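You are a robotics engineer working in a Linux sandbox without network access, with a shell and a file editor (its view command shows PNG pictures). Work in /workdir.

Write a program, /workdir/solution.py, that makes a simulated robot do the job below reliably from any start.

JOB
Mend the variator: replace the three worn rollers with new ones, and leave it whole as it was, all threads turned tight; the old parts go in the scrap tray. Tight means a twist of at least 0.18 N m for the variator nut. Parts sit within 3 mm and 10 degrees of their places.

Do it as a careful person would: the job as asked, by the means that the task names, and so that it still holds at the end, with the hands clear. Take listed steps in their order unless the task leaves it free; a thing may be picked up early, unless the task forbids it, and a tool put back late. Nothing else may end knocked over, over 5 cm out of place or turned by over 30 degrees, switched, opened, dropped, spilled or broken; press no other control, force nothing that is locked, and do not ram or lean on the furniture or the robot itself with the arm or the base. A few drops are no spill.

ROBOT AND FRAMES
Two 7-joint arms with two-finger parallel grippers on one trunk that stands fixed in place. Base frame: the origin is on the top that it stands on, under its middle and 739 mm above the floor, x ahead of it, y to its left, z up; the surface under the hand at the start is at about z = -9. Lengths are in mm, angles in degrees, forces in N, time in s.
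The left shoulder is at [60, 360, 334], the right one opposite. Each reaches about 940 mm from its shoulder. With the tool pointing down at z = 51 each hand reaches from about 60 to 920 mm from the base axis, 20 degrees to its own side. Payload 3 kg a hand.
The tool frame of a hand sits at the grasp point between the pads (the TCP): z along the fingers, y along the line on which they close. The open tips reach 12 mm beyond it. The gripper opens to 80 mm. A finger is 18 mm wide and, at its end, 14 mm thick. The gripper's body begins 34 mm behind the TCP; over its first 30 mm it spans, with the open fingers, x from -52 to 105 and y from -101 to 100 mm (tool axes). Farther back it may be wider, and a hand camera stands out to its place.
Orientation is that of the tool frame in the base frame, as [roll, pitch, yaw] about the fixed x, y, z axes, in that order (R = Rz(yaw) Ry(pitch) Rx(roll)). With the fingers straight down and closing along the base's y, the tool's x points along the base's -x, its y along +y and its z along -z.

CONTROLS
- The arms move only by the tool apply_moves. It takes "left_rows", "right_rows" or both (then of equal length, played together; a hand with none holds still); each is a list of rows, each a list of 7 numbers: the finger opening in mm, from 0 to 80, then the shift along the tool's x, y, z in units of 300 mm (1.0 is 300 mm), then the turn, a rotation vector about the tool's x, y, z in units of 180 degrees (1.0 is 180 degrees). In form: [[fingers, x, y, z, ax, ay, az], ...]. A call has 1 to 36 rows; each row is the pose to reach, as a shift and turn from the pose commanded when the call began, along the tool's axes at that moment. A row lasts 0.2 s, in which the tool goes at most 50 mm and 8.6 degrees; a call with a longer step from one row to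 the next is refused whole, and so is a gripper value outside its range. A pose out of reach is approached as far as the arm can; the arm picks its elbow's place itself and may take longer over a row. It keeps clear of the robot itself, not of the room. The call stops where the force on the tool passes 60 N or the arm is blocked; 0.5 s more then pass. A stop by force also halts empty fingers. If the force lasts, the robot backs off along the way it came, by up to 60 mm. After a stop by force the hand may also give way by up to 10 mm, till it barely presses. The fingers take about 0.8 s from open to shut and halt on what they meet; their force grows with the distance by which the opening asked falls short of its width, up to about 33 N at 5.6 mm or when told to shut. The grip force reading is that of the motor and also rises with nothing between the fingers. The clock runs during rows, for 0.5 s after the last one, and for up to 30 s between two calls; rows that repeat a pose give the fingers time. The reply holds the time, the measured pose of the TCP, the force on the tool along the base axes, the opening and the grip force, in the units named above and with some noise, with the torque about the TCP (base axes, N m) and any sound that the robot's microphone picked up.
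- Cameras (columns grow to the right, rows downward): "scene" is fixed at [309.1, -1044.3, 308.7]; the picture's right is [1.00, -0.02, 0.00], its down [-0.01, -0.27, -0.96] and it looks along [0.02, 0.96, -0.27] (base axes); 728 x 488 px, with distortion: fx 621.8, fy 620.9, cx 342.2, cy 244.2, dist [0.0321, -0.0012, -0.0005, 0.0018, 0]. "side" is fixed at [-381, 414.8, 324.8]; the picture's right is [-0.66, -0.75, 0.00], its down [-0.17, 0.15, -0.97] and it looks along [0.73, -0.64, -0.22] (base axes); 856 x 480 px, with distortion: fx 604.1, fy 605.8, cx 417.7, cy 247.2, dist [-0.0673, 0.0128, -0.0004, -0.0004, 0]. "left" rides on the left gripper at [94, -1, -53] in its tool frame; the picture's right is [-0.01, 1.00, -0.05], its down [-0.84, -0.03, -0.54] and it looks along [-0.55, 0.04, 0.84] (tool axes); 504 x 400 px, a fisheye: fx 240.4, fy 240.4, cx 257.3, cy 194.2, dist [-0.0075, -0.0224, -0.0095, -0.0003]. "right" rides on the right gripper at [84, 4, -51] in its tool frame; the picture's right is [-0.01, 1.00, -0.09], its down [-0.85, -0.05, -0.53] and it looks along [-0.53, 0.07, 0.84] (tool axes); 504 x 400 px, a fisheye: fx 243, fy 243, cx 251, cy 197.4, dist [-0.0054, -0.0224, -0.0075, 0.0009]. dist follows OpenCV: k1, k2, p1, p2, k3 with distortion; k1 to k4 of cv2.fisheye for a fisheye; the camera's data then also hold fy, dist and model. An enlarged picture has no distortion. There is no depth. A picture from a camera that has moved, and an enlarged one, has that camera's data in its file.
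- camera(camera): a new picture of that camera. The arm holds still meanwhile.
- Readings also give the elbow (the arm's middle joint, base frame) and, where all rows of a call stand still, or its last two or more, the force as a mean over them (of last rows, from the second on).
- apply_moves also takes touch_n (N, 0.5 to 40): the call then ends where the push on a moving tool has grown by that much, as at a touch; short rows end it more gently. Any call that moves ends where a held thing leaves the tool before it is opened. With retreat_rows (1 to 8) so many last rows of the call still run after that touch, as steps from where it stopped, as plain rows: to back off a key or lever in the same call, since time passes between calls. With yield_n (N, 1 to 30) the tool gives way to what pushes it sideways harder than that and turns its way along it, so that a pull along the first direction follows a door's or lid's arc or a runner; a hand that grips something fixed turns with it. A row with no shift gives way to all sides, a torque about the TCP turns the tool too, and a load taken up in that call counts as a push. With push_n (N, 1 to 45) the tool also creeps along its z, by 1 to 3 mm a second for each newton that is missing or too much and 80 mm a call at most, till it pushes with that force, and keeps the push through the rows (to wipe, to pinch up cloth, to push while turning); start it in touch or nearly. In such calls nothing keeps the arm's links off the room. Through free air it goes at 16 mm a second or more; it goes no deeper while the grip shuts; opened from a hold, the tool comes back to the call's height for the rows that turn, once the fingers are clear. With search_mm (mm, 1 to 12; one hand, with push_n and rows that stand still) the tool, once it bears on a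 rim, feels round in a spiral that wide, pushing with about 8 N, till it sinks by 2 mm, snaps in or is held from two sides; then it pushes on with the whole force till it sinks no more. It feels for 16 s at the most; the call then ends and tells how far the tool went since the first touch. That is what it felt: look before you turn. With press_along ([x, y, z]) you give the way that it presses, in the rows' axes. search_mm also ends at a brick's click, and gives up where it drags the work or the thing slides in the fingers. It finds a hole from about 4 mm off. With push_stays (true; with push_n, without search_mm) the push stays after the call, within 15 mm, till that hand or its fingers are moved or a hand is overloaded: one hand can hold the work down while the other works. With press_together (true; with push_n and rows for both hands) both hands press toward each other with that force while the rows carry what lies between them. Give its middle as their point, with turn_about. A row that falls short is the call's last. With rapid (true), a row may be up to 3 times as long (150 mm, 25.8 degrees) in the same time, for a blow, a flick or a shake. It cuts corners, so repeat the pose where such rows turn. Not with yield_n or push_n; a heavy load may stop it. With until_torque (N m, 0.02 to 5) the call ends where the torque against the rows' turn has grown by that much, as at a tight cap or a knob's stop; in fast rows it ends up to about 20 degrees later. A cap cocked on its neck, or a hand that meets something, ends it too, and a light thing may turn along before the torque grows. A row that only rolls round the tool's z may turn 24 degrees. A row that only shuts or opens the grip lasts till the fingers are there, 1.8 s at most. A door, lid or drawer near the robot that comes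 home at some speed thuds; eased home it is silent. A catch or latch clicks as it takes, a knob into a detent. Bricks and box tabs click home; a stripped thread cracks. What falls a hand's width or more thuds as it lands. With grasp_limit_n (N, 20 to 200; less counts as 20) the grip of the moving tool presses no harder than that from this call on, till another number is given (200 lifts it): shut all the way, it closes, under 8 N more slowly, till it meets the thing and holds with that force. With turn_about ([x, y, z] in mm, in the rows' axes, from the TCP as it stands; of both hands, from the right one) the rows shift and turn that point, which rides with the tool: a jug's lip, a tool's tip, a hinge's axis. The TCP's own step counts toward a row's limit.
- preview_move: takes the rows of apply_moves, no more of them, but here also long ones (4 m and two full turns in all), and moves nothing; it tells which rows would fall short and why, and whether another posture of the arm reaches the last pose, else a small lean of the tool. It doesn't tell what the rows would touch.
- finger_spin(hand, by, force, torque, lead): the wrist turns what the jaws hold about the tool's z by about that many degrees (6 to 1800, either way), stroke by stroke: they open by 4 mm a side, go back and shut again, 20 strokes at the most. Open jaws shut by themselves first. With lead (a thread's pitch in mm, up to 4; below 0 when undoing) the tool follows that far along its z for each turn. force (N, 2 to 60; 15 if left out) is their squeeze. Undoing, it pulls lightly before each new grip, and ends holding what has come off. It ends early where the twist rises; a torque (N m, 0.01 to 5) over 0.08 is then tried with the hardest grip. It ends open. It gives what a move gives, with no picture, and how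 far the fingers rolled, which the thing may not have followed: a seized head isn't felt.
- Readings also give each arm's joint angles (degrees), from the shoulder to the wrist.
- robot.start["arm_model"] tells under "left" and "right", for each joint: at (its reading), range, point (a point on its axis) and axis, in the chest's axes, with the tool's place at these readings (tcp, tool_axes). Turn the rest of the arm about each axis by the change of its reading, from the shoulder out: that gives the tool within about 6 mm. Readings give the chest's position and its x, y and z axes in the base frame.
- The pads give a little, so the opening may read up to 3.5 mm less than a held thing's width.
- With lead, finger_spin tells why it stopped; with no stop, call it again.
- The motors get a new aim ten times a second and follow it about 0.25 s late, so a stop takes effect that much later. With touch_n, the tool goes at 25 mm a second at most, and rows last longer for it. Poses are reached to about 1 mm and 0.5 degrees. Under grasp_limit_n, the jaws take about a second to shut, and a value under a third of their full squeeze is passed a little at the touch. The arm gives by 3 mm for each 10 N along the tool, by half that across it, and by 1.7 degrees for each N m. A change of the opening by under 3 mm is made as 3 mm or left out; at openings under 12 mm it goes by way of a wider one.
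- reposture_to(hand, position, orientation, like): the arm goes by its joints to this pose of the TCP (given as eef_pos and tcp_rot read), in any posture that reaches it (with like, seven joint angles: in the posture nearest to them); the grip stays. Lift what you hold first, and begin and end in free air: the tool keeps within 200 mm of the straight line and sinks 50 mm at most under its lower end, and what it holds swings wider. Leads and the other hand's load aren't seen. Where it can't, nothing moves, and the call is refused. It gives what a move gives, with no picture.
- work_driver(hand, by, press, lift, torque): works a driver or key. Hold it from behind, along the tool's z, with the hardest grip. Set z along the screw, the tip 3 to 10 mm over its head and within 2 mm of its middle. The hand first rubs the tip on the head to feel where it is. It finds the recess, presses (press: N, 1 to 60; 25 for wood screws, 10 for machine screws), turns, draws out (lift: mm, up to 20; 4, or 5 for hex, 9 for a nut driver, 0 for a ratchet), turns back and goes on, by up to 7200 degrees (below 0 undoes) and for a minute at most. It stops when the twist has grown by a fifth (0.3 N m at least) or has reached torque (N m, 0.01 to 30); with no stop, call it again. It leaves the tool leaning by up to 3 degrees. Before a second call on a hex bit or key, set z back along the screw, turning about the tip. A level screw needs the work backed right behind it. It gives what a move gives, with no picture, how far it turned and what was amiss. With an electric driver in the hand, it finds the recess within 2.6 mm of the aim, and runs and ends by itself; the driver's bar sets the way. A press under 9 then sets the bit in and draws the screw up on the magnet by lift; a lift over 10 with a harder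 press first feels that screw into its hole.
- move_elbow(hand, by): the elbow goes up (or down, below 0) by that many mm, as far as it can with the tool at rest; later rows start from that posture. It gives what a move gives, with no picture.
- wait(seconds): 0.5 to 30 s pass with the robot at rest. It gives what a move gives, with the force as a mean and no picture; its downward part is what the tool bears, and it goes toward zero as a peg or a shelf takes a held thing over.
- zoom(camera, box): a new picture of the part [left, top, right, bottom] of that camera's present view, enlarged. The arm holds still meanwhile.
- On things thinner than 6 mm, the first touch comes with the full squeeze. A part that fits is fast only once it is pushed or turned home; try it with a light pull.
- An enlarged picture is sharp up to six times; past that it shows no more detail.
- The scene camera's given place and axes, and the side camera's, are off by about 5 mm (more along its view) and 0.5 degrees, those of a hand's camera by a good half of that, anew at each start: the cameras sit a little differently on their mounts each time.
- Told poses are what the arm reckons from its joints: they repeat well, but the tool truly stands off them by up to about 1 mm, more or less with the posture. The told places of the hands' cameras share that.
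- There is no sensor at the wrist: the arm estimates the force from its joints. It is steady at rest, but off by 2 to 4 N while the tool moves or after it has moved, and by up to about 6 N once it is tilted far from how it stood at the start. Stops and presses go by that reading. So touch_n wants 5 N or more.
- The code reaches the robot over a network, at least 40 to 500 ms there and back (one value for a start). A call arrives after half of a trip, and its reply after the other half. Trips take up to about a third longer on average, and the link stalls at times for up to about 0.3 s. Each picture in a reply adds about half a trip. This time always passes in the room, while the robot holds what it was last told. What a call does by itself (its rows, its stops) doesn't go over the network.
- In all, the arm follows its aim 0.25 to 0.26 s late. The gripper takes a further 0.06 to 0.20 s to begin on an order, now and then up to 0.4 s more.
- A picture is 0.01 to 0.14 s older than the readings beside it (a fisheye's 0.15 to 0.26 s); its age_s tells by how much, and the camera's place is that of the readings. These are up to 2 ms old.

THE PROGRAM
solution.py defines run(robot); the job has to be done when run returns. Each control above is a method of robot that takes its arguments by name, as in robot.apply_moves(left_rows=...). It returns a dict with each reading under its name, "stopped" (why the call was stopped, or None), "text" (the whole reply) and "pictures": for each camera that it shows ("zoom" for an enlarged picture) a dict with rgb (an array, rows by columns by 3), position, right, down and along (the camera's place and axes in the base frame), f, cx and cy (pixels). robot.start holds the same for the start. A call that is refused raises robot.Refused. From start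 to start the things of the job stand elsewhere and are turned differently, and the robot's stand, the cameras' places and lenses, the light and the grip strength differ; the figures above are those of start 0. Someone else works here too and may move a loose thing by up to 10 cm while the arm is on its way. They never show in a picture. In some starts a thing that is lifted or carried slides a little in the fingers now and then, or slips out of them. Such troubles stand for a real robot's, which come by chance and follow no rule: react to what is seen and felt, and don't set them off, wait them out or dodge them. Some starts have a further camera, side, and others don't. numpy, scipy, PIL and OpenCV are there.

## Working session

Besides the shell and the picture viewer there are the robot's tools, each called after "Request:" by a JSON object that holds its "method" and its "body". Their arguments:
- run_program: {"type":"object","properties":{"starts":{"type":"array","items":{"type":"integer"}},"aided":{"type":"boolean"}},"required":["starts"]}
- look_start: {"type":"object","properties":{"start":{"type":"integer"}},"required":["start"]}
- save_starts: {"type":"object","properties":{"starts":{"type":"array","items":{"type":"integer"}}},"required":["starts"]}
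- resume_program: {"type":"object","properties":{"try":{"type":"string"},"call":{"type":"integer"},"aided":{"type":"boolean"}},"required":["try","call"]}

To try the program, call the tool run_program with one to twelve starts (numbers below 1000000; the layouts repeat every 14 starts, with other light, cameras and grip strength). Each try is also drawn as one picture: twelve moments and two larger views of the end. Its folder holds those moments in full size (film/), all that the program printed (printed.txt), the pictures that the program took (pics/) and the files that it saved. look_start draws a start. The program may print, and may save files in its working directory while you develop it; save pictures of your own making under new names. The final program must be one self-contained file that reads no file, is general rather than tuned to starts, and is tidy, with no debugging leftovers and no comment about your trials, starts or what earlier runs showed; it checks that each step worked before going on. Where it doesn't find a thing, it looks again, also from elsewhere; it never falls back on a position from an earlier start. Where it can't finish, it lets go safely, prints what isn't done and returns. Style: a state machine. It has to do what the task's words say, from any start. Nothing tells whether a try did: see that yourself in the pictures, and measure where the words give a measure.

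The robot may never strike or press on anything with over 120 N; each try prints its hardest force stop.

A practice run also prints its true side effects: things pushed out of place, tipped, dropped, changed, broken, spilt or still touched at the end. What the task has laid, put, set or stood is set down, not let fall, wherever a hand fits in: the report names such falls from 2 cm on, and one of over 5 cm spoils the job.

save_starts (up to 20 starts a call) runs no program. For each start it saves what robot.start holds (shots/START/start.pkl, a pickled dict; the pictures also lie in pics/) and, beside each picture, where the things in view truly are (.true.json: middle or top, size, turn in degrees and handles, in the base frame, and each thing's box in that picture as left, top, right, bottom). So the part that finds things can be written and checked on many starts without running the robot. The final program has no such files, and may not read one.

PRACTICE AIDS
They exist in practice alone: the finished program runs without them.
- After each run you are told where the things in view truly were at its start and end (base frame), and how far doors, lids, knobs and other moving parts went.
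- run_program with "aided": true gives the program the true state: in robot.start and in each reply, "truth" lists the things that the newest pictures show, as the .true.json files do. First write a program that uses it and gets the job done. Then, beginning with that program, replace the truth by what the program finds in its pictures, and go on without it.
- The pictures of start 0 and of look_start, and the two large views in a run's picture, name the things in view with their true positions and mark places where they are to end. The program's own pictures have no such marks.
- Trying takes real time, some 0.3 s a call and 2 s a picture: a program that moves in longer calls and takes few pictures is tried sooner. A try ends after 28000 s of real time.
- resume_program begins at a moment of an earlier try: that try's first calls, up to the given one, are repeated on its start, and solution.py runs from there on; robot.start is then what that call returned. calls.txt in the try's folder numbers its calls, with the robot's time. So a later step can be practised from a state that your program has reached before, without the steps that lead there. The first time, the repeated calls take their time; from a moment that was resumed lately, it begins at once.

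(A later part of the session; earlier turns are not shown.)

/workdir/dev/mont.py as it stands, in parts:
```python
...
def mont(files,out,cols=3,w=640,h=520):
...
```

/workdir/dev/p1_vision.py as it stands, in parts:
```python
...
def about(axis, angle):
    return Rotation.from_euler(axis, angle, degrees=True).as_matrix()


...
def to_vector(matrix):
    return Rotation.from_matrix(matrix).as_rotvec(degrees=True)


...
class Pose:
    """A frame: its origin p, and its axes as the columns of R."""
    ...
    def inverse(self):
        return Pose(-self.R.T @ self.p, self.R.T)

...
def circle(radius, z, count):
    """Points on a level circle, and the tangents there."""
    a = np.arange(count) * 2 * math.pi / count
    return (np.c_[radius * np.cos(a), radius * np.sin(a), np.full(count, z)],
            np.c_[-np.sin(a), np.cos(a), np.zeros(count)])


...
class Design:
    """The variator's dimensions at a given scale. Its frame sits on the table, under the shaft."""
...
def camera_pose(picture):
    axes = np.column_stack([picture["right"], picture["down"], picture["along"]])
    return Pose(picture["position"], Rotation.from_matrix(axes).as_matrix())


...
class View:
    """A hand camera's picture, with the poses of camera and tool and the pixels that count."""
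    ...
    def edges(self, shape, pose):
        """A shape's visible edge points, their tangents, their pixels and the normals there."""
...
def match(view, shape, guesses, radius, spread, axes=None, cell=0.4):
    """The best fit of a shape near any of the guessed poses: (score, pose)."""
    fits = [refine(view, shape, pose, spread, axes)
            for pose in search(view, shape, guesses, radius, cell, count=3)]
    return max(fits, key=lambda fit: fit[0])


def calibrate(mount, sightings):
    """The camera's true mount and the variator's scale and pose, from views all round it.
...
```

```bash
cd /workdir && cat dev/p1_vision.py
```

```text
"""Mends a variator.

The left hand takes off the nut, washer, gear and ramp plate and lays them on the roller
board, swaps the worn rollers for new ones, stacks the parts again and tightens the nut.
Things are found with the hand cameras: roughly by colour, then by fitting their edges.
Lengths are in mm and angles in degrees.
"""
import itertools
import math
from collections import Counter
from dataclasses import dataclass

import cv2
import numpy as np
from scipy.optimize import least_squares
from scipy.spatial.transform import Rotation


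# ------------------------------------------------------------------------------ geometry

UP = np.array([0.0, 0.0, 1.0])


def about(axis, angle):
    return Rotation.from_euler(axis, angle, degrees=True).as_matrix()


def from_vector(vector):
    return Rotation.from_rotvec(vector, degrees=True).as_matrix()


def to_vector(matrix):
    return Rotation.from_matrix(matrix).as_rotvec(degrees=True)


def heading(vector):
    return math.degrees(math.atan2(vector[1], vector[0]))


def nearest_turn(angle, wanted, period=360.0):
    """The angle plus as many periods as bring it nearest to the wanted one."""
    return angle + period * round((wanted - angle) / period)


def apart(a, b):
    """Level distance between two points."""
    return math.hypot(a[0] - b[0], a[1] - b[1])


class Pose:
    """A frame: its origin p, and its axes as the columns of R."""

    def __init__(self, p=(0, 0, 0), R=None):
        self.p = np.array(p, float)
        self.R = np.eye(3) if R is None else R

    def __matmul__(self, other):
        return Pose(self.p + self.R @ other.p, self.R @ other.R)

    def inverse(self):
        return Pose(-self.R.T @ self.p, self.R.T)

    def place(self, points):
        return np.asarray(points, float) @ self.R.T + self.p

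    def shifted(self, shift):
        return Pose(self.p + shift, self.R)

    def raised(self, height):
        return self.shifted(UP * height)

    def at_height(self, z):
        return self.raised(z - self.p[2])

    def turned(self, axis, angle):
        return Pose(self.p, self.R @ about(axis, angle))

    def levelled(self):
        return Pose(self.p, about("z", self.yaw))

    @property
    def yaw(self):
        return heading((self.R[0, 0] + self.R[1, 1], self.R[1, 0] - self.R[0, 1]))

    @property
    def tilt(self):
        return math.degrees(math.acos(np.clip(self.R[2, 2], -1, 1)))


# ------------------------------------------------------------------ the variator's design

def circle(radius, z, count):
    """Points on a level circle, and the tangents there."""
    a = np.arange(count) * 2 * math.pi / count
    return (np.c_[radius * np.cos(a), radius * np.sin(a), np.full(count, z)],
            np.c_[-np.sin(a), np.cos(a), np.zeros(count)])


def lines(start, end, count, angles, mirrored=False):
    """Points and tangents of a line that repeats at these angles about z."""
    start, span = np.array(start, float), np.subtract(end, start)
    points = start + span * ((np.arange(count)[:, None] + 0.5) / count)
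    tangents = np.tile(span / np.linalg.norm(span), (count, 1))
    copies = [about("z", angle) @ np.diag([1, side, 1])
              for angle in angles for side in ((1, -1) if mirrored else (1,))]
    return np.vstack([points @ c.T for c in copies]), np.vstack([tangents @ c.T for c in copies])


def drum(radius, bottom, top):
    """Points that outline a cylinder on the z axis."""
    return np.vstack([circle(radius, bottom, 16)[0], circle(radius, top, 16)[0]])


class Shape:
    """A thing's edges, and the cylinders (radius, bottom, top) on its axis that hide them.

    A tube is a cylinder whose outline counts as an edge too.
    """

    def __init__(self, scale, curves, solids=(), tube=None):
        self.points = scale * np.vstack([curve[0] for curve in curves])
        self.tangents = np.vstack([curve[1] for curve in curves])
        self.solids = scale * np.array(solids, float).reshape(-1, 3)
        self.tube = None if tube is None else scale * np.array(tube)

    def seen_from(self, eye):
        """The edge points, and their tangents, that an eye at this place can see."""
        rays = eye - self.points
        rise = np.where(np.abs(rays[:, 2]) < 1e-6, 1e-6, rays[:, 2])
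        closest = -(self.points * rays)[:, :2].sum(1) / ((rays[:, :2] ** 2).sum(1) + 1e-9)
        seen = np.ones(len(rays), bool)
        for radius, bottom, top in self.solids:
            ends = (np.array([[bottom], [top]]) - self.points[:, 2]) / rise
            enter, leave = np.maximum(ends.min(0), 0), ends.max(0)
            inner = self.points + np.minimum(np.maximum(closest, enter), leave)[:, None] * rays
            seen &= (leave <= enter) | (np.hypot(inner[:, 0], inner[:, 1]) > radius)
        curves = [(self.points[seen], self.tangents[seen])]
        if self.tube is not None and apart(eye, (0, 0)) > 3 * self.tube[0]:
            radius, bottom, top = self.tube
            side = math.degrees(math.acos(radius / apart(eye, (0, 0))))
            curves.append(lines((radius, 0, bottom), (radius, 0, top), 12,
                                (heading(eye) - side, heading(eye) + side)))
        return np.vstack([c[0] for c in curves]), np.vstack([c[1] for c in curves])


@dataclass
class Part:
    """A part that is stacked on the shaft. Its frame sits in the middle of its underside."""
    name: str
    shape: Shape
    period: float   # the turn after which it looks the same
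    seat: float     # height of its underside over the variator's foot
    height: float
    radius: float
    width: float    # across the faces that are gripped
    tips: float     # height of the finger tips over its underside in a grip


STACK = ("plate", "gear", "washer", "nut")
SEATS = (0, 60, 120, 180, 240, 300)
POSTS = (30, 150, 270)
LYING = about("x", -90)


class Design:
    """The variator's dimensions at a given scale. Its frame sits on the table, under the shaft."""

    def __init__(self, scale):
        self.scale = scale
        self.shaft_top, self.radius = 92.3 * scale, 58.8 * scale
        self.post_radius, self.post_top = 45.0 * scale, 59.5 * scale
        self.roller_radius, self.roller_length = 9.7 * scale, 14.6 * scale
        self.board_height = 8.4 * scale

        def plate(z):
            top = z + 7.45
            return [circle(51.15, z + 2.45, 72), circle(42.1, z + 5.75, 60),
                    lines((41, 6.85, top), (51.3, 6.85, top), 6, POSTS, True),
                    lines((41, 2.5, top), (51.3, 2.5, top), 4, POSTS, True),
                    lines((41, 2.5, top), (41, 6.85, top), 3, POSTS, True)]

        def part(name, curves, solids, period, *sizes):
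            return Part(name, Shape(scale, curves, solids), period, *(scale * s for s in sizes))

        teeth = range(0, 360, 15)
        self.parts = {p.name: p for p in (
            part("plate", plate(0) + [circle(13.6, 16.0, 30), circle(6.9, 16.1, 20)],
                 [(13.1, 6, 15.7)], 120, 51.0, 16.2, 51.5, 27.3, 7.3),
            part("gear", [lines((19.3, 0.75, 8.6), (16.4, 1.6, 8.6), 2, teeth, True),
                          lines((19.3, -0.5, 8.6), (19.3, 0.5, 8.6), 1, teeth),
                          circle(6.9, 8.5, 36)], [], 15, 67.2, 8.6, 19.3, 38.6, 1.2),
            part("washer", [circle(13.6, 4.8, 56), circle(6.9, 4.8, 32)],
                 [], 360, 75.8, 4.9, 13.7, 27.2, 0.7),
            part("nut", [lines((9.34, -5, 9.65), (9.34, 5, 9.65), 9, SEATS),
                         circle(6.2, 9.65, 32)], [], 60, 80.7, 9.65, 10.8, 18.7, 1.8))}

        ends = [circle(radius, side * z, count) for side in (-1, 1)
                for radius, z, count in ((9.4, 7.0, 40), (6.2, 7.3, 16))]
        self.roller = Shape(scale, ends, [(9.35, -6.95, 6.95)], (9.7, -6, 6))

        body = [lines((72.4, -68, 10.5), (72.4, 68, 10.5), 32, (0, 90, 180, 270)),
                circle(58.8, 34.0, 72), circle(55.8, 47.7, 72), circle(53.05, 47.7, 72),
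                circle(4.84, 92.3, 24)]
        solids = [(58, 31, 33.5), (5.8, 50, 90)]
        inside = [circle(9.37, 53.5, 20), lines((50, -7, 47.2), (50, 7, 47.2), 3, SEATS),
                  lines((26, 8.65, 42.8), (48, 8.65, 42.8), 5, SEATS, True),
                  lines((26, 10.75, 42.8), (48, 10.75, 42.8), 5, SEATS, True),
                  lines((45, 2, 57.5), (52.15, 2, 57.5), 4, POSTS, True),
                  lines((45, 2, 49), (45, 2, 57.5), 3, POSTS, True),
                  lines((52.15, 2, 49), (52.15, 2, 57.5), 3, POSTS, True)]
        self.variator = [Shape(scale, body + inside, solids + [(55.3, 31, 41), (9.1, 40, 53)])]
        solids += [(55.3, 31, 47.2), (50.5, 51, 53), (41.5, 51, 56.3)]
        for name in STACK:
            p = self.parts[name]
            solids.append((p.width / 2 / scale, p.seat / scale, (p.seat + p.height) / scale))
            self.variator.append(Shape(scale, body + plate(51.0), solids))

    def seat(self, angle):
        """The pose of a roller in the seat at this angle. A roller's z is its axis."""
        return Pose(R=about("z", angle)) @ Pose(self.scale * np.array([31.8, 0, 44.1]), LYING)


# ------------------------------------------------------------------------------ pictures

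FINGER_TIP, FINGER_HALF_WIDTH, FINGER_THICKNESS = 12.2, 9.0, 14.0


def project(lens, points):
    """Pixels of points that are given in a camera's frame."""
    flat, depth = points[..., :2], points[..., 2:]
    if lens.get("model") == "fisheye":
        radius = np.linalg.norm(flat, axis=-1, keepdims=True) + 1e-9
        angle = np.minimum(np.arctan2(radius, depth), 1.3)
        bend = 1 + sum(k * angle ** (2 * i + 2) for i, k in enumerate(lens["dist"]))
        flat = flat / radius * angle * bend
    else:
        flat = flat / np.maximum(depth, 1.0)
    return flat * (lens["f"], lens.get("fy", lens["f"])) + (lens["cx"], lens["cy"])


def camera_pose(picture):
    axes = np.column_stack([picture["right"], picture["down"], picture["along"]])
    return Pose(picture["position"], Rotation.from_matrix(axes).as_matrix())


def sample(image, pixels, method=cv2.INTER_LINEAR, border=cv2.BORDER_REPLICATE):
    pixels = pixels.astype(np.float32)
    return cv2.remap(image, pixels[..., 0], pixels[..., 1], method, borderMode=border)


def edge_field(tone):
    """For each pixel the doubled direction across its edge, as a complex number up to 1 long."""
    slope = (cv2.Sobel(tone, -1, 1, 0) + 1j * cv2.Sobel(tone, -1, 0, 1)) / 8
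    doubled = (slope ** 2).sum(2)
    return doubled / (np.abs(doubled) + 0.009 ** 2)


class View:
    """A hand camera's picture, with the poses of camera and tool and the pixels that count."""

    def __init__(self, picture, camera, tool, opening):
        self.picture, self.camera, self.tool = picture, camera, tool
        self.rgb = np.asarray(picture["rgb"], np.float32)
        self.tone = cv2.GaussianBlur(np.sqrt(self.rgb / 255), (0, 0), 0.9)
        self.open = np.zeros(self.rgb.shape[:2], np.uint8)
        self.open[3:-3, 3:-3] = 1
        half = opening / 2
        for side in (1, -1):
            for outline in (((-0.5, -8), (15, -8), (-0.5, 12.5), (15, 12.5)),
                            ((4, -6), (17, -6), (10, -36), (29, -36))):
                self.hide(tool.place([(x, side * (half + y), z)
                                      for y, z in outline for x in (-10, 10)]))
        self.hide(tool.place(list(itertools.product((-25, 25), range(-100, 101, 25), (-33, -60)))))

    def hide(self, points):
        hull = cv2.convexHull(np.clip(self.pixels(points), -9000, 9000).astype(np.int32))
        cv2.fillConvexPoly(self.open, hull, 0)

    def pixels(self, points):
        return project(self.picture, self.camera.inverse().place(points))

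    def shows(self, pixels):
        return sample(self.open, pixels, cv2.INTER_NEAREST, cv2.BORDER_CONSTANT) > 0

    def colour(self, points):
        """The median colour at these points, or None if they are hidden."""
        pixels = self.pixels(points)[None]
        colours = sample(self.rgb, pixels)[self.shows(pixels)]
        return np.median(colours, axis=0) if len(colours) else None

    def edges(self, shape, pose):
        """A shape's visible edge points, their tangents, their pixels and the normals there."""
        points, tangents = shape.seen_from(pose.inverse().place(self.camera.p))
        pixels = self.pixels(pose.place(points))
        along = self.pixels(pose.place(points + 0.1 * tangents)) - pixels
        normals = along[:, ::-1] * (-1, 1) / (np.linalg.norm(along, axis=1, keepdims=True) + 1e-9)
        shown = self.shows(pixels[None])[0]
        return points[shown], tangents[shown], pixels[shown], normals[shown]


class Chart:
    """A square patch of a view, redrawn to scale on the x-y plane of a frame."""

    def __init__(self, view, frame, half, cell):
        self.frame, self.cell, self.middle = frame, cell, math.ceil(half / cell)
        self.points = self.point(*np.indices((2 * self.middle + 1,) * 2))
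        pixels = view.pixels(self.points)
        self.rgb, self.open = sample(view.rgb, pixels), view.shows(pixels)
        self.tone = cv2.GaussianBlur(sample(view.tone, pixels), (0, 0), 0.6)

    def point(self, row, column):
        cells = np.stack([column - self.middle, row - self.middle, 0 * row], -1)
        return self.frame.place(cells * self.cell)


# ------------------------------------------------------------------------ finding things

def ramp(values, low, high):
    return np.clip((values - low) / (high - low), 0, 1).astype(np.float32)


def tint(rgb, channel, other):
    return np.log((rgb[..., channel] + 4) / (rgb[..., other] + 4))


def blueness(rgb):
    return ramp(tint(rgb, 2, 0), -0.05, 0.2)


def redness(rgb):
    return ramp(tint(rgb, 0, 1), 0.6, 0.95)


def peaks(scores, count, spacing):
    """The rows and columns of the highest scores that lie this many cells apart."""
    scores = scores.astype(np.float32)
    for _ in range(count):
        row, column = np.unravel_index(scores.argmax(), scores.shape)
        yield row, column
        cv2.circle(scores, (int(column), int(row)), int(spacing), -9, -1)


def find_slabs(view, middle, half, colour, size, hole=0.0, count=1):
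    """Rectangles of a colour, with a round thing on them if a hole is given: (score, pose)."""
    chart = Chart(view, Pose(middle), half, 2.5)
    coloured = colour(chart.rgb) * chart.open
    shown = chart.open.astype(np.float32)
    reach = int(math.hypot(*size) / 2 / chart.cell) + 10
    y, x = (np.indices((2 * reach + 1,) * 2) - reach) * chart.cell

    def share(region, least):
        kernel = region.astype(np.float32) / region.sum()
        sums = [cv2.filter2D(a, -1, kernel, borderType=cv2.BORDER_CONSTANT)
                for a in (coloured, shown)]
        return sums[0] / np.maximum(sums[1], least)

    core = share(np.hypot(x, y) < 0.7 * hole, 0.3) if hole else 0
    yaws = range(0, 90 if size[0] == size[1] else 180, 3)
    scores = []
    for yaw in yaws:
        c, s = math.cos(math.radians(yaw)), math.sin(math.radians(yaw))
        beyond = np.maximum(abs(c * x + s * y) - size[0] / 2, abs(c * y - s * x) - size[1] / 2)
        scores.append(share((beyond < 0) & (np.hypot(x, y) >= hole), 0.7)
                      - share((beyond > 0) & (beyond < 16), 0.3) - core)
    best, turn = np.max(scores, 0), np.argmax(scores, 0)
    return [(best[cell], Pose(chart.point(*cell), about("z", yaws[turn[cell]])))
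            for cell in peaks(best, count, 30)]


def search(view, shape, guesses, radius, cell, count=1):
    """Slides each guessed pose over the level within a radius; gives the best-matching poses."""
    middle = guesses[0].place(shape.points).mean(0)
    extent = 1.6 * np.linalg.norm(guesses[0].place(shape.points) - middle, axis=1).max() + 10
    chart = Chart(view, Pose(middle), radius + extent, cell)
    field = (edge_field(chart.tone) * chart.open).astype(np.complex64)
    span = int(radius / cell)
    eye = view.camera.p

    def on_chart(points):
        landed = eye + (points - eye) * ((middle[2] - eye[2]) / (points[:, 2:] - eye[2]))
        return (landed - middle)[:, :2] / cell + chart.middle

    scores = []
    for guess in guesses:
        points, tangents = shape.seen_from(guess.inverse().place(eye))
        spots = on_chart(guess.place(points))
        along = (on_chart(guess.place(points + 0.1 * tangents)) - spots) @ (1, 1j)
        wanted = (-np.exp(-2j * np.angle(along))).astype(np.complex64)
        total = np.zeros((2 * span + 1,) * 2, np.float32)
        for (x, y), direction in zip(np.rint(spots).astype(int), wanted):
            if span <= min(x, y) and max(x, y) < len(field) - span:
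                total += (field[y - span:y + span + 1, x - span:x + span + 1] * direction).real
        scores.append(total / len(points))
    best, which = np.max(scores, 0), np.argmax(scores, 0)
    return [guesses[which[row, column]].shifted(cell * np.array([column - span, row - span, 0]))
            for row, column in peaks(best, count, 2 / cell)]


def edge_offsets(view, pixels, normals, reach):
    """How far along each normal the nearest clear edge lies, in pixels, and how clear it is."""
    steps = np.arange(-math.ceil(reach) - 1, math.ceil(reach) + 1.1, 0.5)
    line = pixels[:, None] + steps[:, None] * normals[:, None]
    sideways = (normals[:, ::-1] * (-1, 1))[:, None]
    profile = sum(sample(view.tone, line + k * sideways, cv2.INTER_CUBIC) for k in (-1.5, 0, 1.5))
    slope = np.linalg.norm(profile[:, 2:] - profile[:, :-2], axis=2) / 3
    before, here, after, steps = slope[:, :-2], slope[:, 1:-1], slope[:, 2:], steps[2:-2]
    merit = here * (here > before) * (here >= after) * np.exp(-(steps / reach) ** 2)
    best = np.arange(len(pixels)), merit.argmax(1)
    curve = np.minimum(before[best] - 2 * here[best] + after[best], -1e-9)
    offsets = steps[best[1]] + np.clip(0.25 * (before[best] - after[best]) / curve, -0.3, 0.3)
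    return offsets, ramp(merit[best], 0.004, 0.02)


def refine(view, shape, pose, spread, axes=None):
    """Fits a shape's edges to a view: (the share of them that is seen, the pose).

    spread tells how far the pose may be off along and about each of the given axes.
    """
    axes = np.eye(3) if axes is None else axes
    pivot = pose.place(shape.points).mean(0)
    stiffness = np.diag(1 / np.array(spread, float) ** 2)
    per_mm = view.picture["f"] / max(view.camera.inverse().place(pivot)[2], 1.0)

    def moved(change):
        turn = from_vector(axes @ change[3:])
        return Pose(pivot + axes @ change[:3] + turn @ (pose.p - pivot), turn @ pose.R)

    change = np.zeros(6)
    for reach in (2.0, 1.4, 1.0, 0.7, 0.5, 0.4):
        points, _, pixels, normals = view.edges(shape, moved(change))
        if len(points) < 20:
            return 0.0, pose
        reach = max(reach * per_mm, 1.5)
        offsets, clear = edge_offsets(view, pixels, normals, reach)

        def misses(trial):
            return ((view.pixels(moved(trial).place(points)) - pixels) * normals).sum(1) - offsets

        for _ in range(3):
            miss = misses(change)
            slopes = np.column_stack([(misses(change + d) - miss) * 100 for d in np.eye(6) / 100])
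            weighted = slopes.T * clear / (1 + (3 * miss / reach) ** 2) / (0.3 * per_mm) ** 2
            change = change - np.linalg.solve(weighted @ slopes + stiffness,
                                              weighted @ miss + stiffness @ change)
    points, _, pixels, normals = view.edges(shape, moved(change))
    if len(points) < 20:
        return 0.0, pose
    columns, rows = np.rint(pixels).astype(int).T
    agreement = edge_field(view.tone)[rows, columns] * np.conj(normals @ (1, 1j)) ** 2
    return float(agreement.real.mean()), moved(change)


def match(view, shape, guesses, radius, spread, axes=None, cell=0.4):
    """The best fit of a shape near any of the guessed poses: (score, pose)."""
    fits = [refine(view, shape, pose, spread, axes)
            for pose in search(view, shape, guesses, radius, cell, count=3)]
    return max(fits, key=lambda fit: fit[0])


def calibrate(mount, sightings):
    """The camera's true mount and the variator's scale and pose, from views all round it.

    Each sighting is a view, and the pose in it of the design at scale 1.
    """
    tip = Pose(UP * Design(1.0).shaft_top)
    first = sightings[0][1] @ tip

    def unpack(v):
        return (Pose(mount.p + v[:3], from_vector(v[3:6]) @ mount.R), 1 + v[6],
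                Pose(first.p + v[7:10], from_vector(v[10:]) @ first.R))

    def misses(v):
        true_mount, scale, top = unpack(v)
        rows = [v[:3] / 3.0, v[3:6] / 0.3]
        for view, pose in sightings:
            seen = view.camera.inverse() @ pose @ tip
            seen = view.tool @ true_mount @ Pose(scale * seen.p, seen.R)
            rows += [(seen.p - top.p) / 0.3, to_vector(seen.R @ top.R.T) / 0.15]
        return np.concatenate(rows)

    true_mount, scale, top = unpack(least_squares(misses, np.zeros(13), loss="soft_l1").x)
    return true_mount, scale, top.levelled().raised(-scale * tip.p[2])
```

```bash
cd /workdir && cat solution.py && cat dev/mont.py && cat dev/base.py && ls shots shots/0 shots/0/pics && cat shots/0/pics/000_left.true.json | head -100; nproc
```

```text
import math, pickle
import numpy as np, cv2
from scipy.spatial.transform import Rotation as Rot

def rot_of(rpy): return Rot.from_euler('xyz', rpy, degrees=True).as_matrix()
def down(yaw, tilt=0.0):
    """fingers down; yaw 0 = camera on the robot's side"""
    return Rot.from_euler('z', yaw, degrees=True).as_matrix() @ np.diag([-1.,1,-1]) @ Rot.from_euler('y', tilt, degrees=True).as_matrix()

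class Arm:
    def __init__(s, robot, hand):
        s.robot, s.hand = robot, hand
        s.take(robot.start); s.grip = s.width
        s.p, s.R = s.mp.copy(), s.mR.copy()
    def take(s, r):
        s.r = r; h = s.hand
        s.mp = np.array(r[h+'_eef_pos']); s.mR = rot_of(r[h+'_tcp_rot'])
        s.width = r[h+'_width']; s.force = np.array(r[h+'_contact_force']); s.joints = r[h+'_joint angles']
        return r
    def sync(s): s.p, s.R = s.mp.copy(), s.mR.copy()
    def show(s, tag=''):
        r=s.r;h=s.hand
        print(tag, 't',r['time_s'], s.mp, r[h+'_tcp_rot'], 'cmd', s.p.round(1), 'F', s.force, 'M', r[h+'_moment'], 'w', s.width, r[h+'_gripper_force'], 'J', s.joints, r['stopped'])
    def move(s, p=None, R=None, grip=None, step=40, ang=8, hold=0, **kw):
        p = s.p if p is None else np.array(p, float); R = s.R if R is None else R
        if grip is not None: s.grip = grip
        while True:
            d = s.R.T @ (p - s.p); rv = Rot.from_matrix(s.R.T @ R).as_rotvec(degrees=True)
            n = max(1, math.ceil(np.linalg.norm(d)/step), math.ceil(np.linalg.norm(rv)/ang))
            m = min(n, 36-hold)
            rows = [[s.grip, *(d*i/n/300), *(rv*i/n/180)] for i in range(1, m+1)]
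            if m == n: rows += [rows[-1]]*hold
            r = s.take(s.robot.apply_moves(**{s.hand+'_rows': [[float(x) for x in q] for q in rows]}, **kw))
            if r['stopped'] or 'push_n' in kw or 'yield_n' in kw:
                s.sync(); return r
            s.p = s.p + s.R @ d*m/n; s.R = s.R @ Rot.from_rotvec(rv*m/n, degrees=True).as_matrix()
            if m == n: return r
import time
def short(r):
    return ' | '.join(l for l in r['text'].split('\n') if not l.startswith(('right_','chest','left_elbow','left_joint a','left_tcp','left_gripper')))
def run(robot):
    L, Rr = Arm(robot,'left'), Arm(robot,'right')
    def tr(*names):
        r=robot.zoom(camera='scene',box=[225,190,325,270])
        print('   TRUTH',[(t['name'][9:],t.get('centre'),t.get('yaw'),t.get('tilt'),t['foot_top_z']) for t in r['truth'] if any(n in t['name'] for n in ('nut','pulley'))])
    def roll(a,step=20,lead=1.8,**kw):
        n=math.ceil(abs(a)/step)
        rows=[[L.grip,0,0,lead*a*i/n/360/300,0,0,a*i/n/180] for i in range(1,n+1)]
        r=L.take(robot.apply_moves(left_rows=rows,**kw))
        if r['stopped']: L.sync()
        else: L.p=L.p+L.R[:,2]*lead*a/360; L.R=L.R@Rot.from_euler('z',a,degrees=True).as_matrix()
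        return r
    x,y=222.8,-126.8
    L.grip=0
    L.move([x,y,104],down(20),hold=2); L.show()
    L.move([x+0.7,y,88],step=0.7,touch_n=5); L.show('touch'); tr()
    L.move([x,y,L.p[2]-0.8],down(20))
    for i in range(9):
        try: r=roll(240,until_torque=0.25)
        except robot.Refused as e:
            print(e); r=roll(240,step=8,until_torque=0.25)
        L.show('turned')
        if r['stopped']: break
        L.move(grip=27); roll(-240,lead=0); L.move(grip=0); L.show('regrip')
        if i in (0,1,4): tr()
    tr(); print(short(r))
    L.take(robot.wait(seconds=0.5)); L.show('wait')
    for i in range(8):
        r=roll(1.5,lead=0); L.show('small')
    tr()
    L.move(grip=27,hold=2); L.show('open'); tr()
    r=L.take(robot.finger_spin(hand='left',by=60,force=40,torque=0.3,lead=1.8)); L.sync(); print(short(r)); tr()
import sys,cv2,numpy as np,os
def mont(files,out,cols=3,w=640,h=520):
    ims=[]
    for f in files:
        im=cv2.imread(f) if isinstance(f,str) else f
        s=min(w/im.shape[1],h/im.shape[0]); im=cv2.resize(im,None,fx=s,fy=s,interpolation=cv2.INTER_CUBIC if s>1 else cv2.INTER_AREA)
        c=np.zeros((h,w,3),np.uint8); c[:im.shape[0],:im.shape[1]]=im[:h,:w]
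        if isinstance(f,str): cv2.putText(c,'/'.join([f.split('/')[-3][:14] if f.count('/')>=2 else '',os.path.basename(f)]),(4,14),0,0.45,(0,255,0),1)
        ims.append(c)
    while len(ims)%cols: ims.append(np.zeros((h,w,3),np.uint8))
    cv2.imwrite(out,np.vstack([np.hstack(ims[i:i+cols]) for i in range(0,len(ims),cols)]))
if __name__=='__main__':
    mont(sys.argv[4:],'/tmp/m.jpg',int(sys.argv[1]),int(sys.argv[2]),int(sys.argv[3]))
import math, pickle
import numpy as np, cv2
from scipy.spatial.transform import Rotation as Rot

def rot_of(rpy): return Rot.from_euler('xyz', rpy, degrees=True).as_matrix()
def down(yaw, tilt=0.0):
    """fingers down; yaw 0 = camera on the robot's side"""
    return Rot.from_euler('z', yaw, degrees=True).as_matrix() @ np.diag([-1.,1,-1]) @ Rot.from_euler('y', tilt, degrees=True).as_matrix()

class Arm:
    def __init__(s, robot, hand):
        s.robot, s.hand = robot, hand
        s.take(robot.start); s.grip = s.width
        s.p, s.R = s.mp.copy(), s.mR.copy()
    def take(s, r):
        s.r = r; h = s.hand
        s.mp = np.array(r[h+'_eef_pos']); s.mR = rot_of(r[h+'_tcp_rot'])
        s.width = r[h+'_width']; s.force = np.array(r[h+'_contact_force']); s.joints = r[h+'_joint angles']
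        return r
    def sync(s): s.p, s.R = s.mp.copy(), s.mR.copy()
    def show(s, tag=''):
        r=s.r;h=s.hand
        print(tag, 't',r['time_s'], s.mp, r[h+'_tcp_rot'], 'cmd', s.p.round(1), 'F', s.force, 'M', r[h+'_moment'], 'w', s.width, r[h+'_gripper_force'], 'J', s.joints, r['stopped'])
    def move(s, p=None, R=None, grip=None, step=40, ang=8, hold=0, **kw):
        p = s.p if p is None else np.array(p, float); R = s.R if R is None else R
        if grip is not None: s.grip = grip
        while True:
            d = s.R.T @ (p - s.p); rv = Rot.from_matrix(s.R.T @ R).as_rotvec(degrees=True)
            n = max(1, math.ceil(np.linalg.norm(d)/step), math.ceil(np.linalg.norm(rv)/ang))
            m = min(n, 36-hold)
            rows = [[s.grip, *(d*i/n/300), *(rv*i/n/180)] for i in range(1, m+1)]
            if m == n: rows += [rows[-1]]*hold
            r = s.take(s.robot.apply_moves(**{s.hand+'_rows': [[float(x) for x in q] for q in rows]}, **kw))
            if r['stopped'] or 'push_n' in kw or 'yield_n' in kw:
                s.sync(); return r
            s.p = s.p + s.R @ d*m/n; s.R = s.R @ Rot.from_rotvec(rv*m/n, degrees=True).as_matrix()
            if m == n: return r
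shots:
0
1
10
11
12
13
14
16
2
21
3
30
4
5
6
7
8
9

shots/0:
pics
start.pkl

shots/0/pics:
000_left.json
000_left.png
000_left.true.json
000_right.json
000_right.png
000_right.true.json
000_scene.json
000_scene.png
000_scene.true.json
000_side.json
000_side.png
000_side.true.json
{"time_s": 0.0, "things": [{"name": "variator pulley", "centre": [221.0, -129.0, 37.0], "size": [145.0, 145.0, 92.0], "yaw": -48.0, "tilt": 0, "foot_top_z": [-9.0, 83.0], "box": [58, -56, 203, 41]}, {"name": "cream roller", "centre": [242.0, -152.0, 35.0], "size": [19.0, 19.0, 14.0], "yaw": -48.0, "tilt": 90, "foot_top_z": [25.0, 45.0]}, {"name": "cream roller", "centre": [243.0, 121.0, 9.0], "size": [19.0, 19.0, 14.0], "yaw": -177.0, "tilt": 90, "foot_top_z": [-1.0, 19.0], "box": [290, -56, 308, -46]}, {"name": "cream roller", "centre": [227.0, 211.0, 9.0], "size": [19.0, 19.0, 14.0], "yaw": -3.0, "tilt": 90, "foot_top_z": [-1.0, 19.0], "box": [341, -49, 363, -37]}, {"name": "cream roller", "centre": [228.0, 159.0, 9.0], "size": [19.0, 19.0, 14.0], "yaw": -160.0, "tilt": 90, "foot_top_z": [-1.0, 19.0], "box": [313, -55, 332, -46]}, {"name": "ramp plate", "centre": [221.0, -129.0, 50.0], "size": [101.0, 101.0, 16.0], "yaw": -48.0, "tilt": 0, "foot_top_z": [42.0, 58.0], "box": [96, -44, 155, -9]}, {"name": "starter gear", "centre": [221.0, -129.0, 63.0], "size": [38.0, 38.0, 9.0], "yaw": -48.0, "tilt": 0, "foot_top_z": [58.0, 67.0]}, {"name": "thick washer", "centre": [221.0, -129.0, 69.0], "size": [27.0, 26.0, 5.0], "yaw": -48.0, "tilt": 0, "foot_top_z": [67.0, 72.0]}, {"name": "variator nut", "centre": [221.0, -129.0, 76.0], "size": [18.0, 21.0, 9.0], "yaw": -48.0, "tilt": 0, "foot_top_z": [72.0, 81.0]}, {"name": "worn roller", "centre": [211.0, -159.0, 35.0], "size": [19.0, 19.0, 14.0], "yaw":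 -108.0, "tilt": 90, "foot_top_z": [25.0, 45.0]}, {"name": "scrap tray", "top": [370.0, -458.0, -6.0], "size": [150.0, 113.0], "yaw": -103.0}, {"name": "red towel", "centre": [646.0, -456.0, 11.0], "corners": [[724.0, -529.0, -8.0], [688.0, -381.0, 12.0], [536.0, -414.0, -6.0], [532.0, -470.0, 9.0]], "top_z": 54.0, "own_corners": [[659.0, -456.0, -8.0], [536.0, -414.0, -6.0], [621.0, -529.0, -5.0], [717.0, -460.0, -9.0]], "lies_open": 0.2, "box": [24, 136, 66, 229]}, {"name": "variator leaflet", "centre": [610.0, -95.0, 118.0], "size": [403.0, 185.0, 254.0], "yaw": -78.0, "tilt": 0, "foot_top_z": [-9.0, 245.0], "box": [44, 80, 332, 337]}, {"name": "scrap tray", "centre": [370.0, -458.0, 7.0], "size": [156.0, 119.0, 33.0], "yaw": -103.0, "tilt": 0, "foot_top_z": [-9.0, 24.0], "box": [11, 33, 65, 121]}, {"name": "black rag", "centre": [530.0, 188.0, 8.0], "corners": [[567.0, 145.0, -7.0], [580.0, 234.0, 3.0], [478.0, 203.0, 11.0], [483.0, 172.0, 2.0]], "top_z": 31.0, "own_corners": [[580.0, 234.0, 3.0], [536.0, 219.0, -9.0], [564.0, 198.0, 15.0], [577.0, 185.0, -9.0]], "lies_open": 0.23, "box": [307, 78, 367, 143]}, {"name": "blue roller board", "centre": [329.0, 138.0, 0.0], "size": [213.0, 222.0, 19.0], "yaw": -76.0, "tilt": 0, "foot_top_z": [-9.0, 10.0], "box": [202, -59, 411, 85]}]}2
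```

View /workdir/start0/pics/000_scene.png

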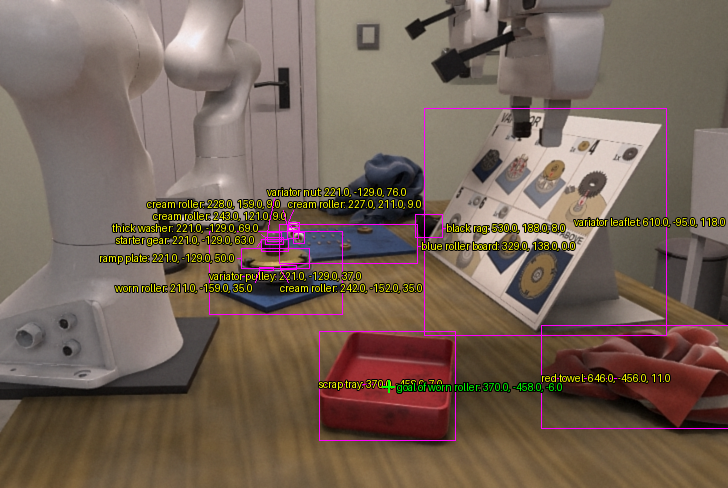

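```bash
cd /workdir && ls runs/002_start0/pics runs/003_start0/pics runs/004_start0/pics runs/006_start0/pics runs/007_start0/pics | grep -v json; cat runs/002_start0/calls.txt | cut -c1-200 | head -20; python3 dev/mont.py 3 560 504 $(ls runs/002_start0/pics/*zoom*.png | head -6)
```

```text
runs/002_start0/pics:
000_left.png
000_right.png
000_scene.png
000_side.png
001_zoom.png
002_zoom.png
003_zoom.png
006_left.png
007_zoom.png
011_right.png
013_right.png
014_zoom.png
015_zoom.png
018_right.png
019_zoom.png

runs/003_start0/pics:
000_left.png
000_right.png
000_scene.png
000_side.png
003_zoom.png
004_zoom.png
007_zoom.png
008_zoom.png
010_zoom.png
011_zoom.png
014_zoom.png
015_zoom.png
018_zoom.png
020_zoom.png
021_zoom.png
023_zoom.png
026_zoom.png
029_zoom.png
032_zoom.png

runs/004_start0/pics:
033_zoom.png
039_zoom.png
044_zoom.png
049_zoom.png
050_zoom.png
057_zoom.png
062_zoom.png
068_zoom.png
072_zoom.png
073_zoom.png
080_zoom.png
086_zoom.png
091_zoom.png
096_zoom.png
097_zoom.png
103_zoom.png
109_zoom.png
114_zoom.png
119_zoom.png
121_zoom.png
123_zoom.png
124_zoom.png
125_zoom.png
127_zoom.png
129_zoom.png

runs/006_start0/pics:
133_zoom.png
143_zoom.png
144_zoom.png
149_zoom.png
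155_zoom.png
160_zoom.png
165_zoom.png
171_zoom.png

runs/007_start0/pics:
134_zoom.png
145_zoom.png
148_zoom.png
150_zoom.png
152_zoom.png
153_zoom.png
158_zoom.png
1 0.1 s zoom
2 0.4 s zoom
3 0.6 s zoom
4 2.4 s apply_moves
5 4.2 s apply_moves
6 4.4 s camera
7 4.7 s zoom
8 7.3 s apply_moves
9 9.2 s apply_moves
10 9.4 s camera
11 10.3 s apply_moves
12 10.5 s camera
13 10.8 s zoom
14 11.0 s zoom
15 12.9 s apply_moves
16 13.1 s camera
17 13.3 s zoom
```

View /tmp/m.jpg

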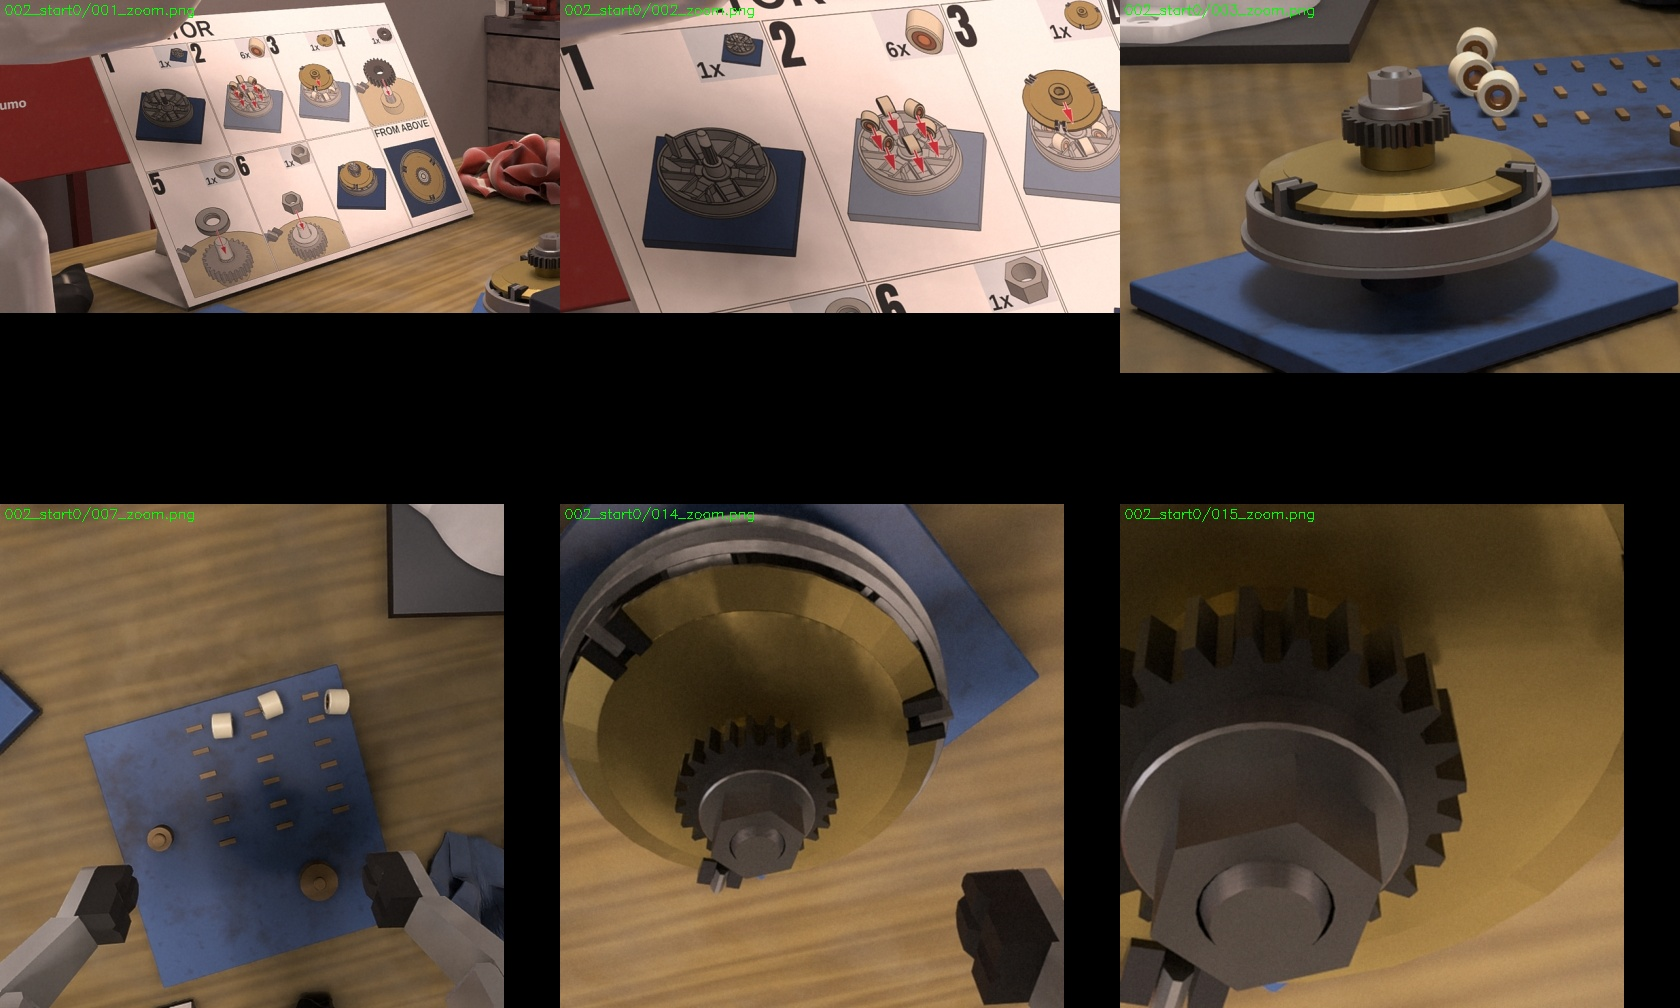

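```bash
cd /workdir && cat > dev/t_common.py <<'EOF'
import sys,pickle,time
sys.path.insert(0,'/workdir/dev')
from p1_vision import *
from mont import mont
np.set_printoptions(precision=2,suppress=True,linewidth=160)
def load(run): return pickle.load(open(f'/workdir/runs/{run}_start0/pics.pkl','rb'))
def view_of(item,mount=None):
    pic,p,R,w=item
    tool=Pose(p,R)
    cam=camera_pose(pic) if mount is None else tool@mount
    return View(pic,cam,tool,w)
def overlay(view,items,z=2,text=''):
    im=np.clip(view.rgb[...,::-1],0,255).astype(np.uint8).copy()
    im[view.open==0]=(im[view.open==0]*0.6+np.array([0,0,60])).astype(np.uint8)
    im=cv2.resize(im,None,fx=z,fy=z,interpolation=cv2.INTER_CUBIC)
    for shape,pose in items:
        _,_,px,_=view.edges(shape,pose)
        for x,y in px: cv2.circle(im,(int(round((x+.5)*z-.5)),int(round((y+.5)*z-.5))),1,(0,255,0),-1)
    cv2.putText(im,text,(4,20),0,0.7,(0,255,255),2)
    return im
EOF
cat > /tmp/t1.py <<'EOF'
import sys; sys.path.insert(0,'/workdir/dev')
from t_common import *
P=load('003')
print({k:(v if k!='rgb' else np.shape(v)) for k,v in P[0][0].items()})
D=Design(1.0)
ims=[];S=[]
for i in (0,2,4,6):
    v=view_of(P[i]); 
    mount=v.tool.inverse()@v.camera
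    print(mount.p,to_vector(mount.R))
    t=time.time()
    guesses=[Pose((225,-122,z),about('z',-45+q+d)) for q in (0,90,180,270) for z in (-12,-8,-4) for d in (-3,0,3)]
    sc,pose=match(v,D.variator[4],guesses,15,(3,3,5,1,1,2),cell=0.6)
    print(i,round(sc,2),pose.p,round(pose.yaw,2),round(pose.tilt,2),round(time.time()-t,2))
    ims.append(overlay(v,[(D.variator[4],pose)],text=f'{sc:.2f}')); S.append((v,pose))
m,s,pose=calibrate(mount,S)
print(m.p-mount.p,to_vector(m.R@mount.R.T),s,pose.p,pose.yaw)
pickle.dump((m.p,m.R,s),open('/tmp/cal0.pkl','wb'))
mont(ims,'/tmp/m.jpg',2,900,900)
EOF
python3 /tmp/t1.py
```

```text
{'position': array([ 130.4, -148.6,  168.7]), 'right': array([-0.2 ,  0.98,  0.05]), 'down': array([0.83, 0.14, 0.55]), 'along': array([ 0.53,  0.15, -0.84]), 'f': 398.4, 'cx': 244.6, 'cy': 288.4, 'age_s': 0.209, 'rgb': (504, 504, 3)}
[ 92.69  -0.52 -53.54] [-28.19 -24.03  88.51]
0 0.78 [ 223.59 -128.83   -7.1 ] -47.27 0.45 0.31
[ 93.14  -0.68 -53.06] [-28.05 -23.72  88.49]
2 0.76 [ 220.85 -130.92   -8.35] -47.21 0.25 0.27
[ 93.07  -0.5  -53.34] [-27.87 -23.93  88.44]
4 0.81 [ 218.58 -128.62   -8.  ] -47.22 0.18 0.26
[ 92.88  -0.61 -53.4 ] [-28.   -24.12  88.39]
6 0.8 [ 221.02 -125.99   -7.63] -47.23 0.45 0.26
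[-0.1   0.65 -0.03] [-0.12  0.39 -0.01] 0.9826566539833576 [ 220.6  -129.01   -5.12] -47.21108463060091
```

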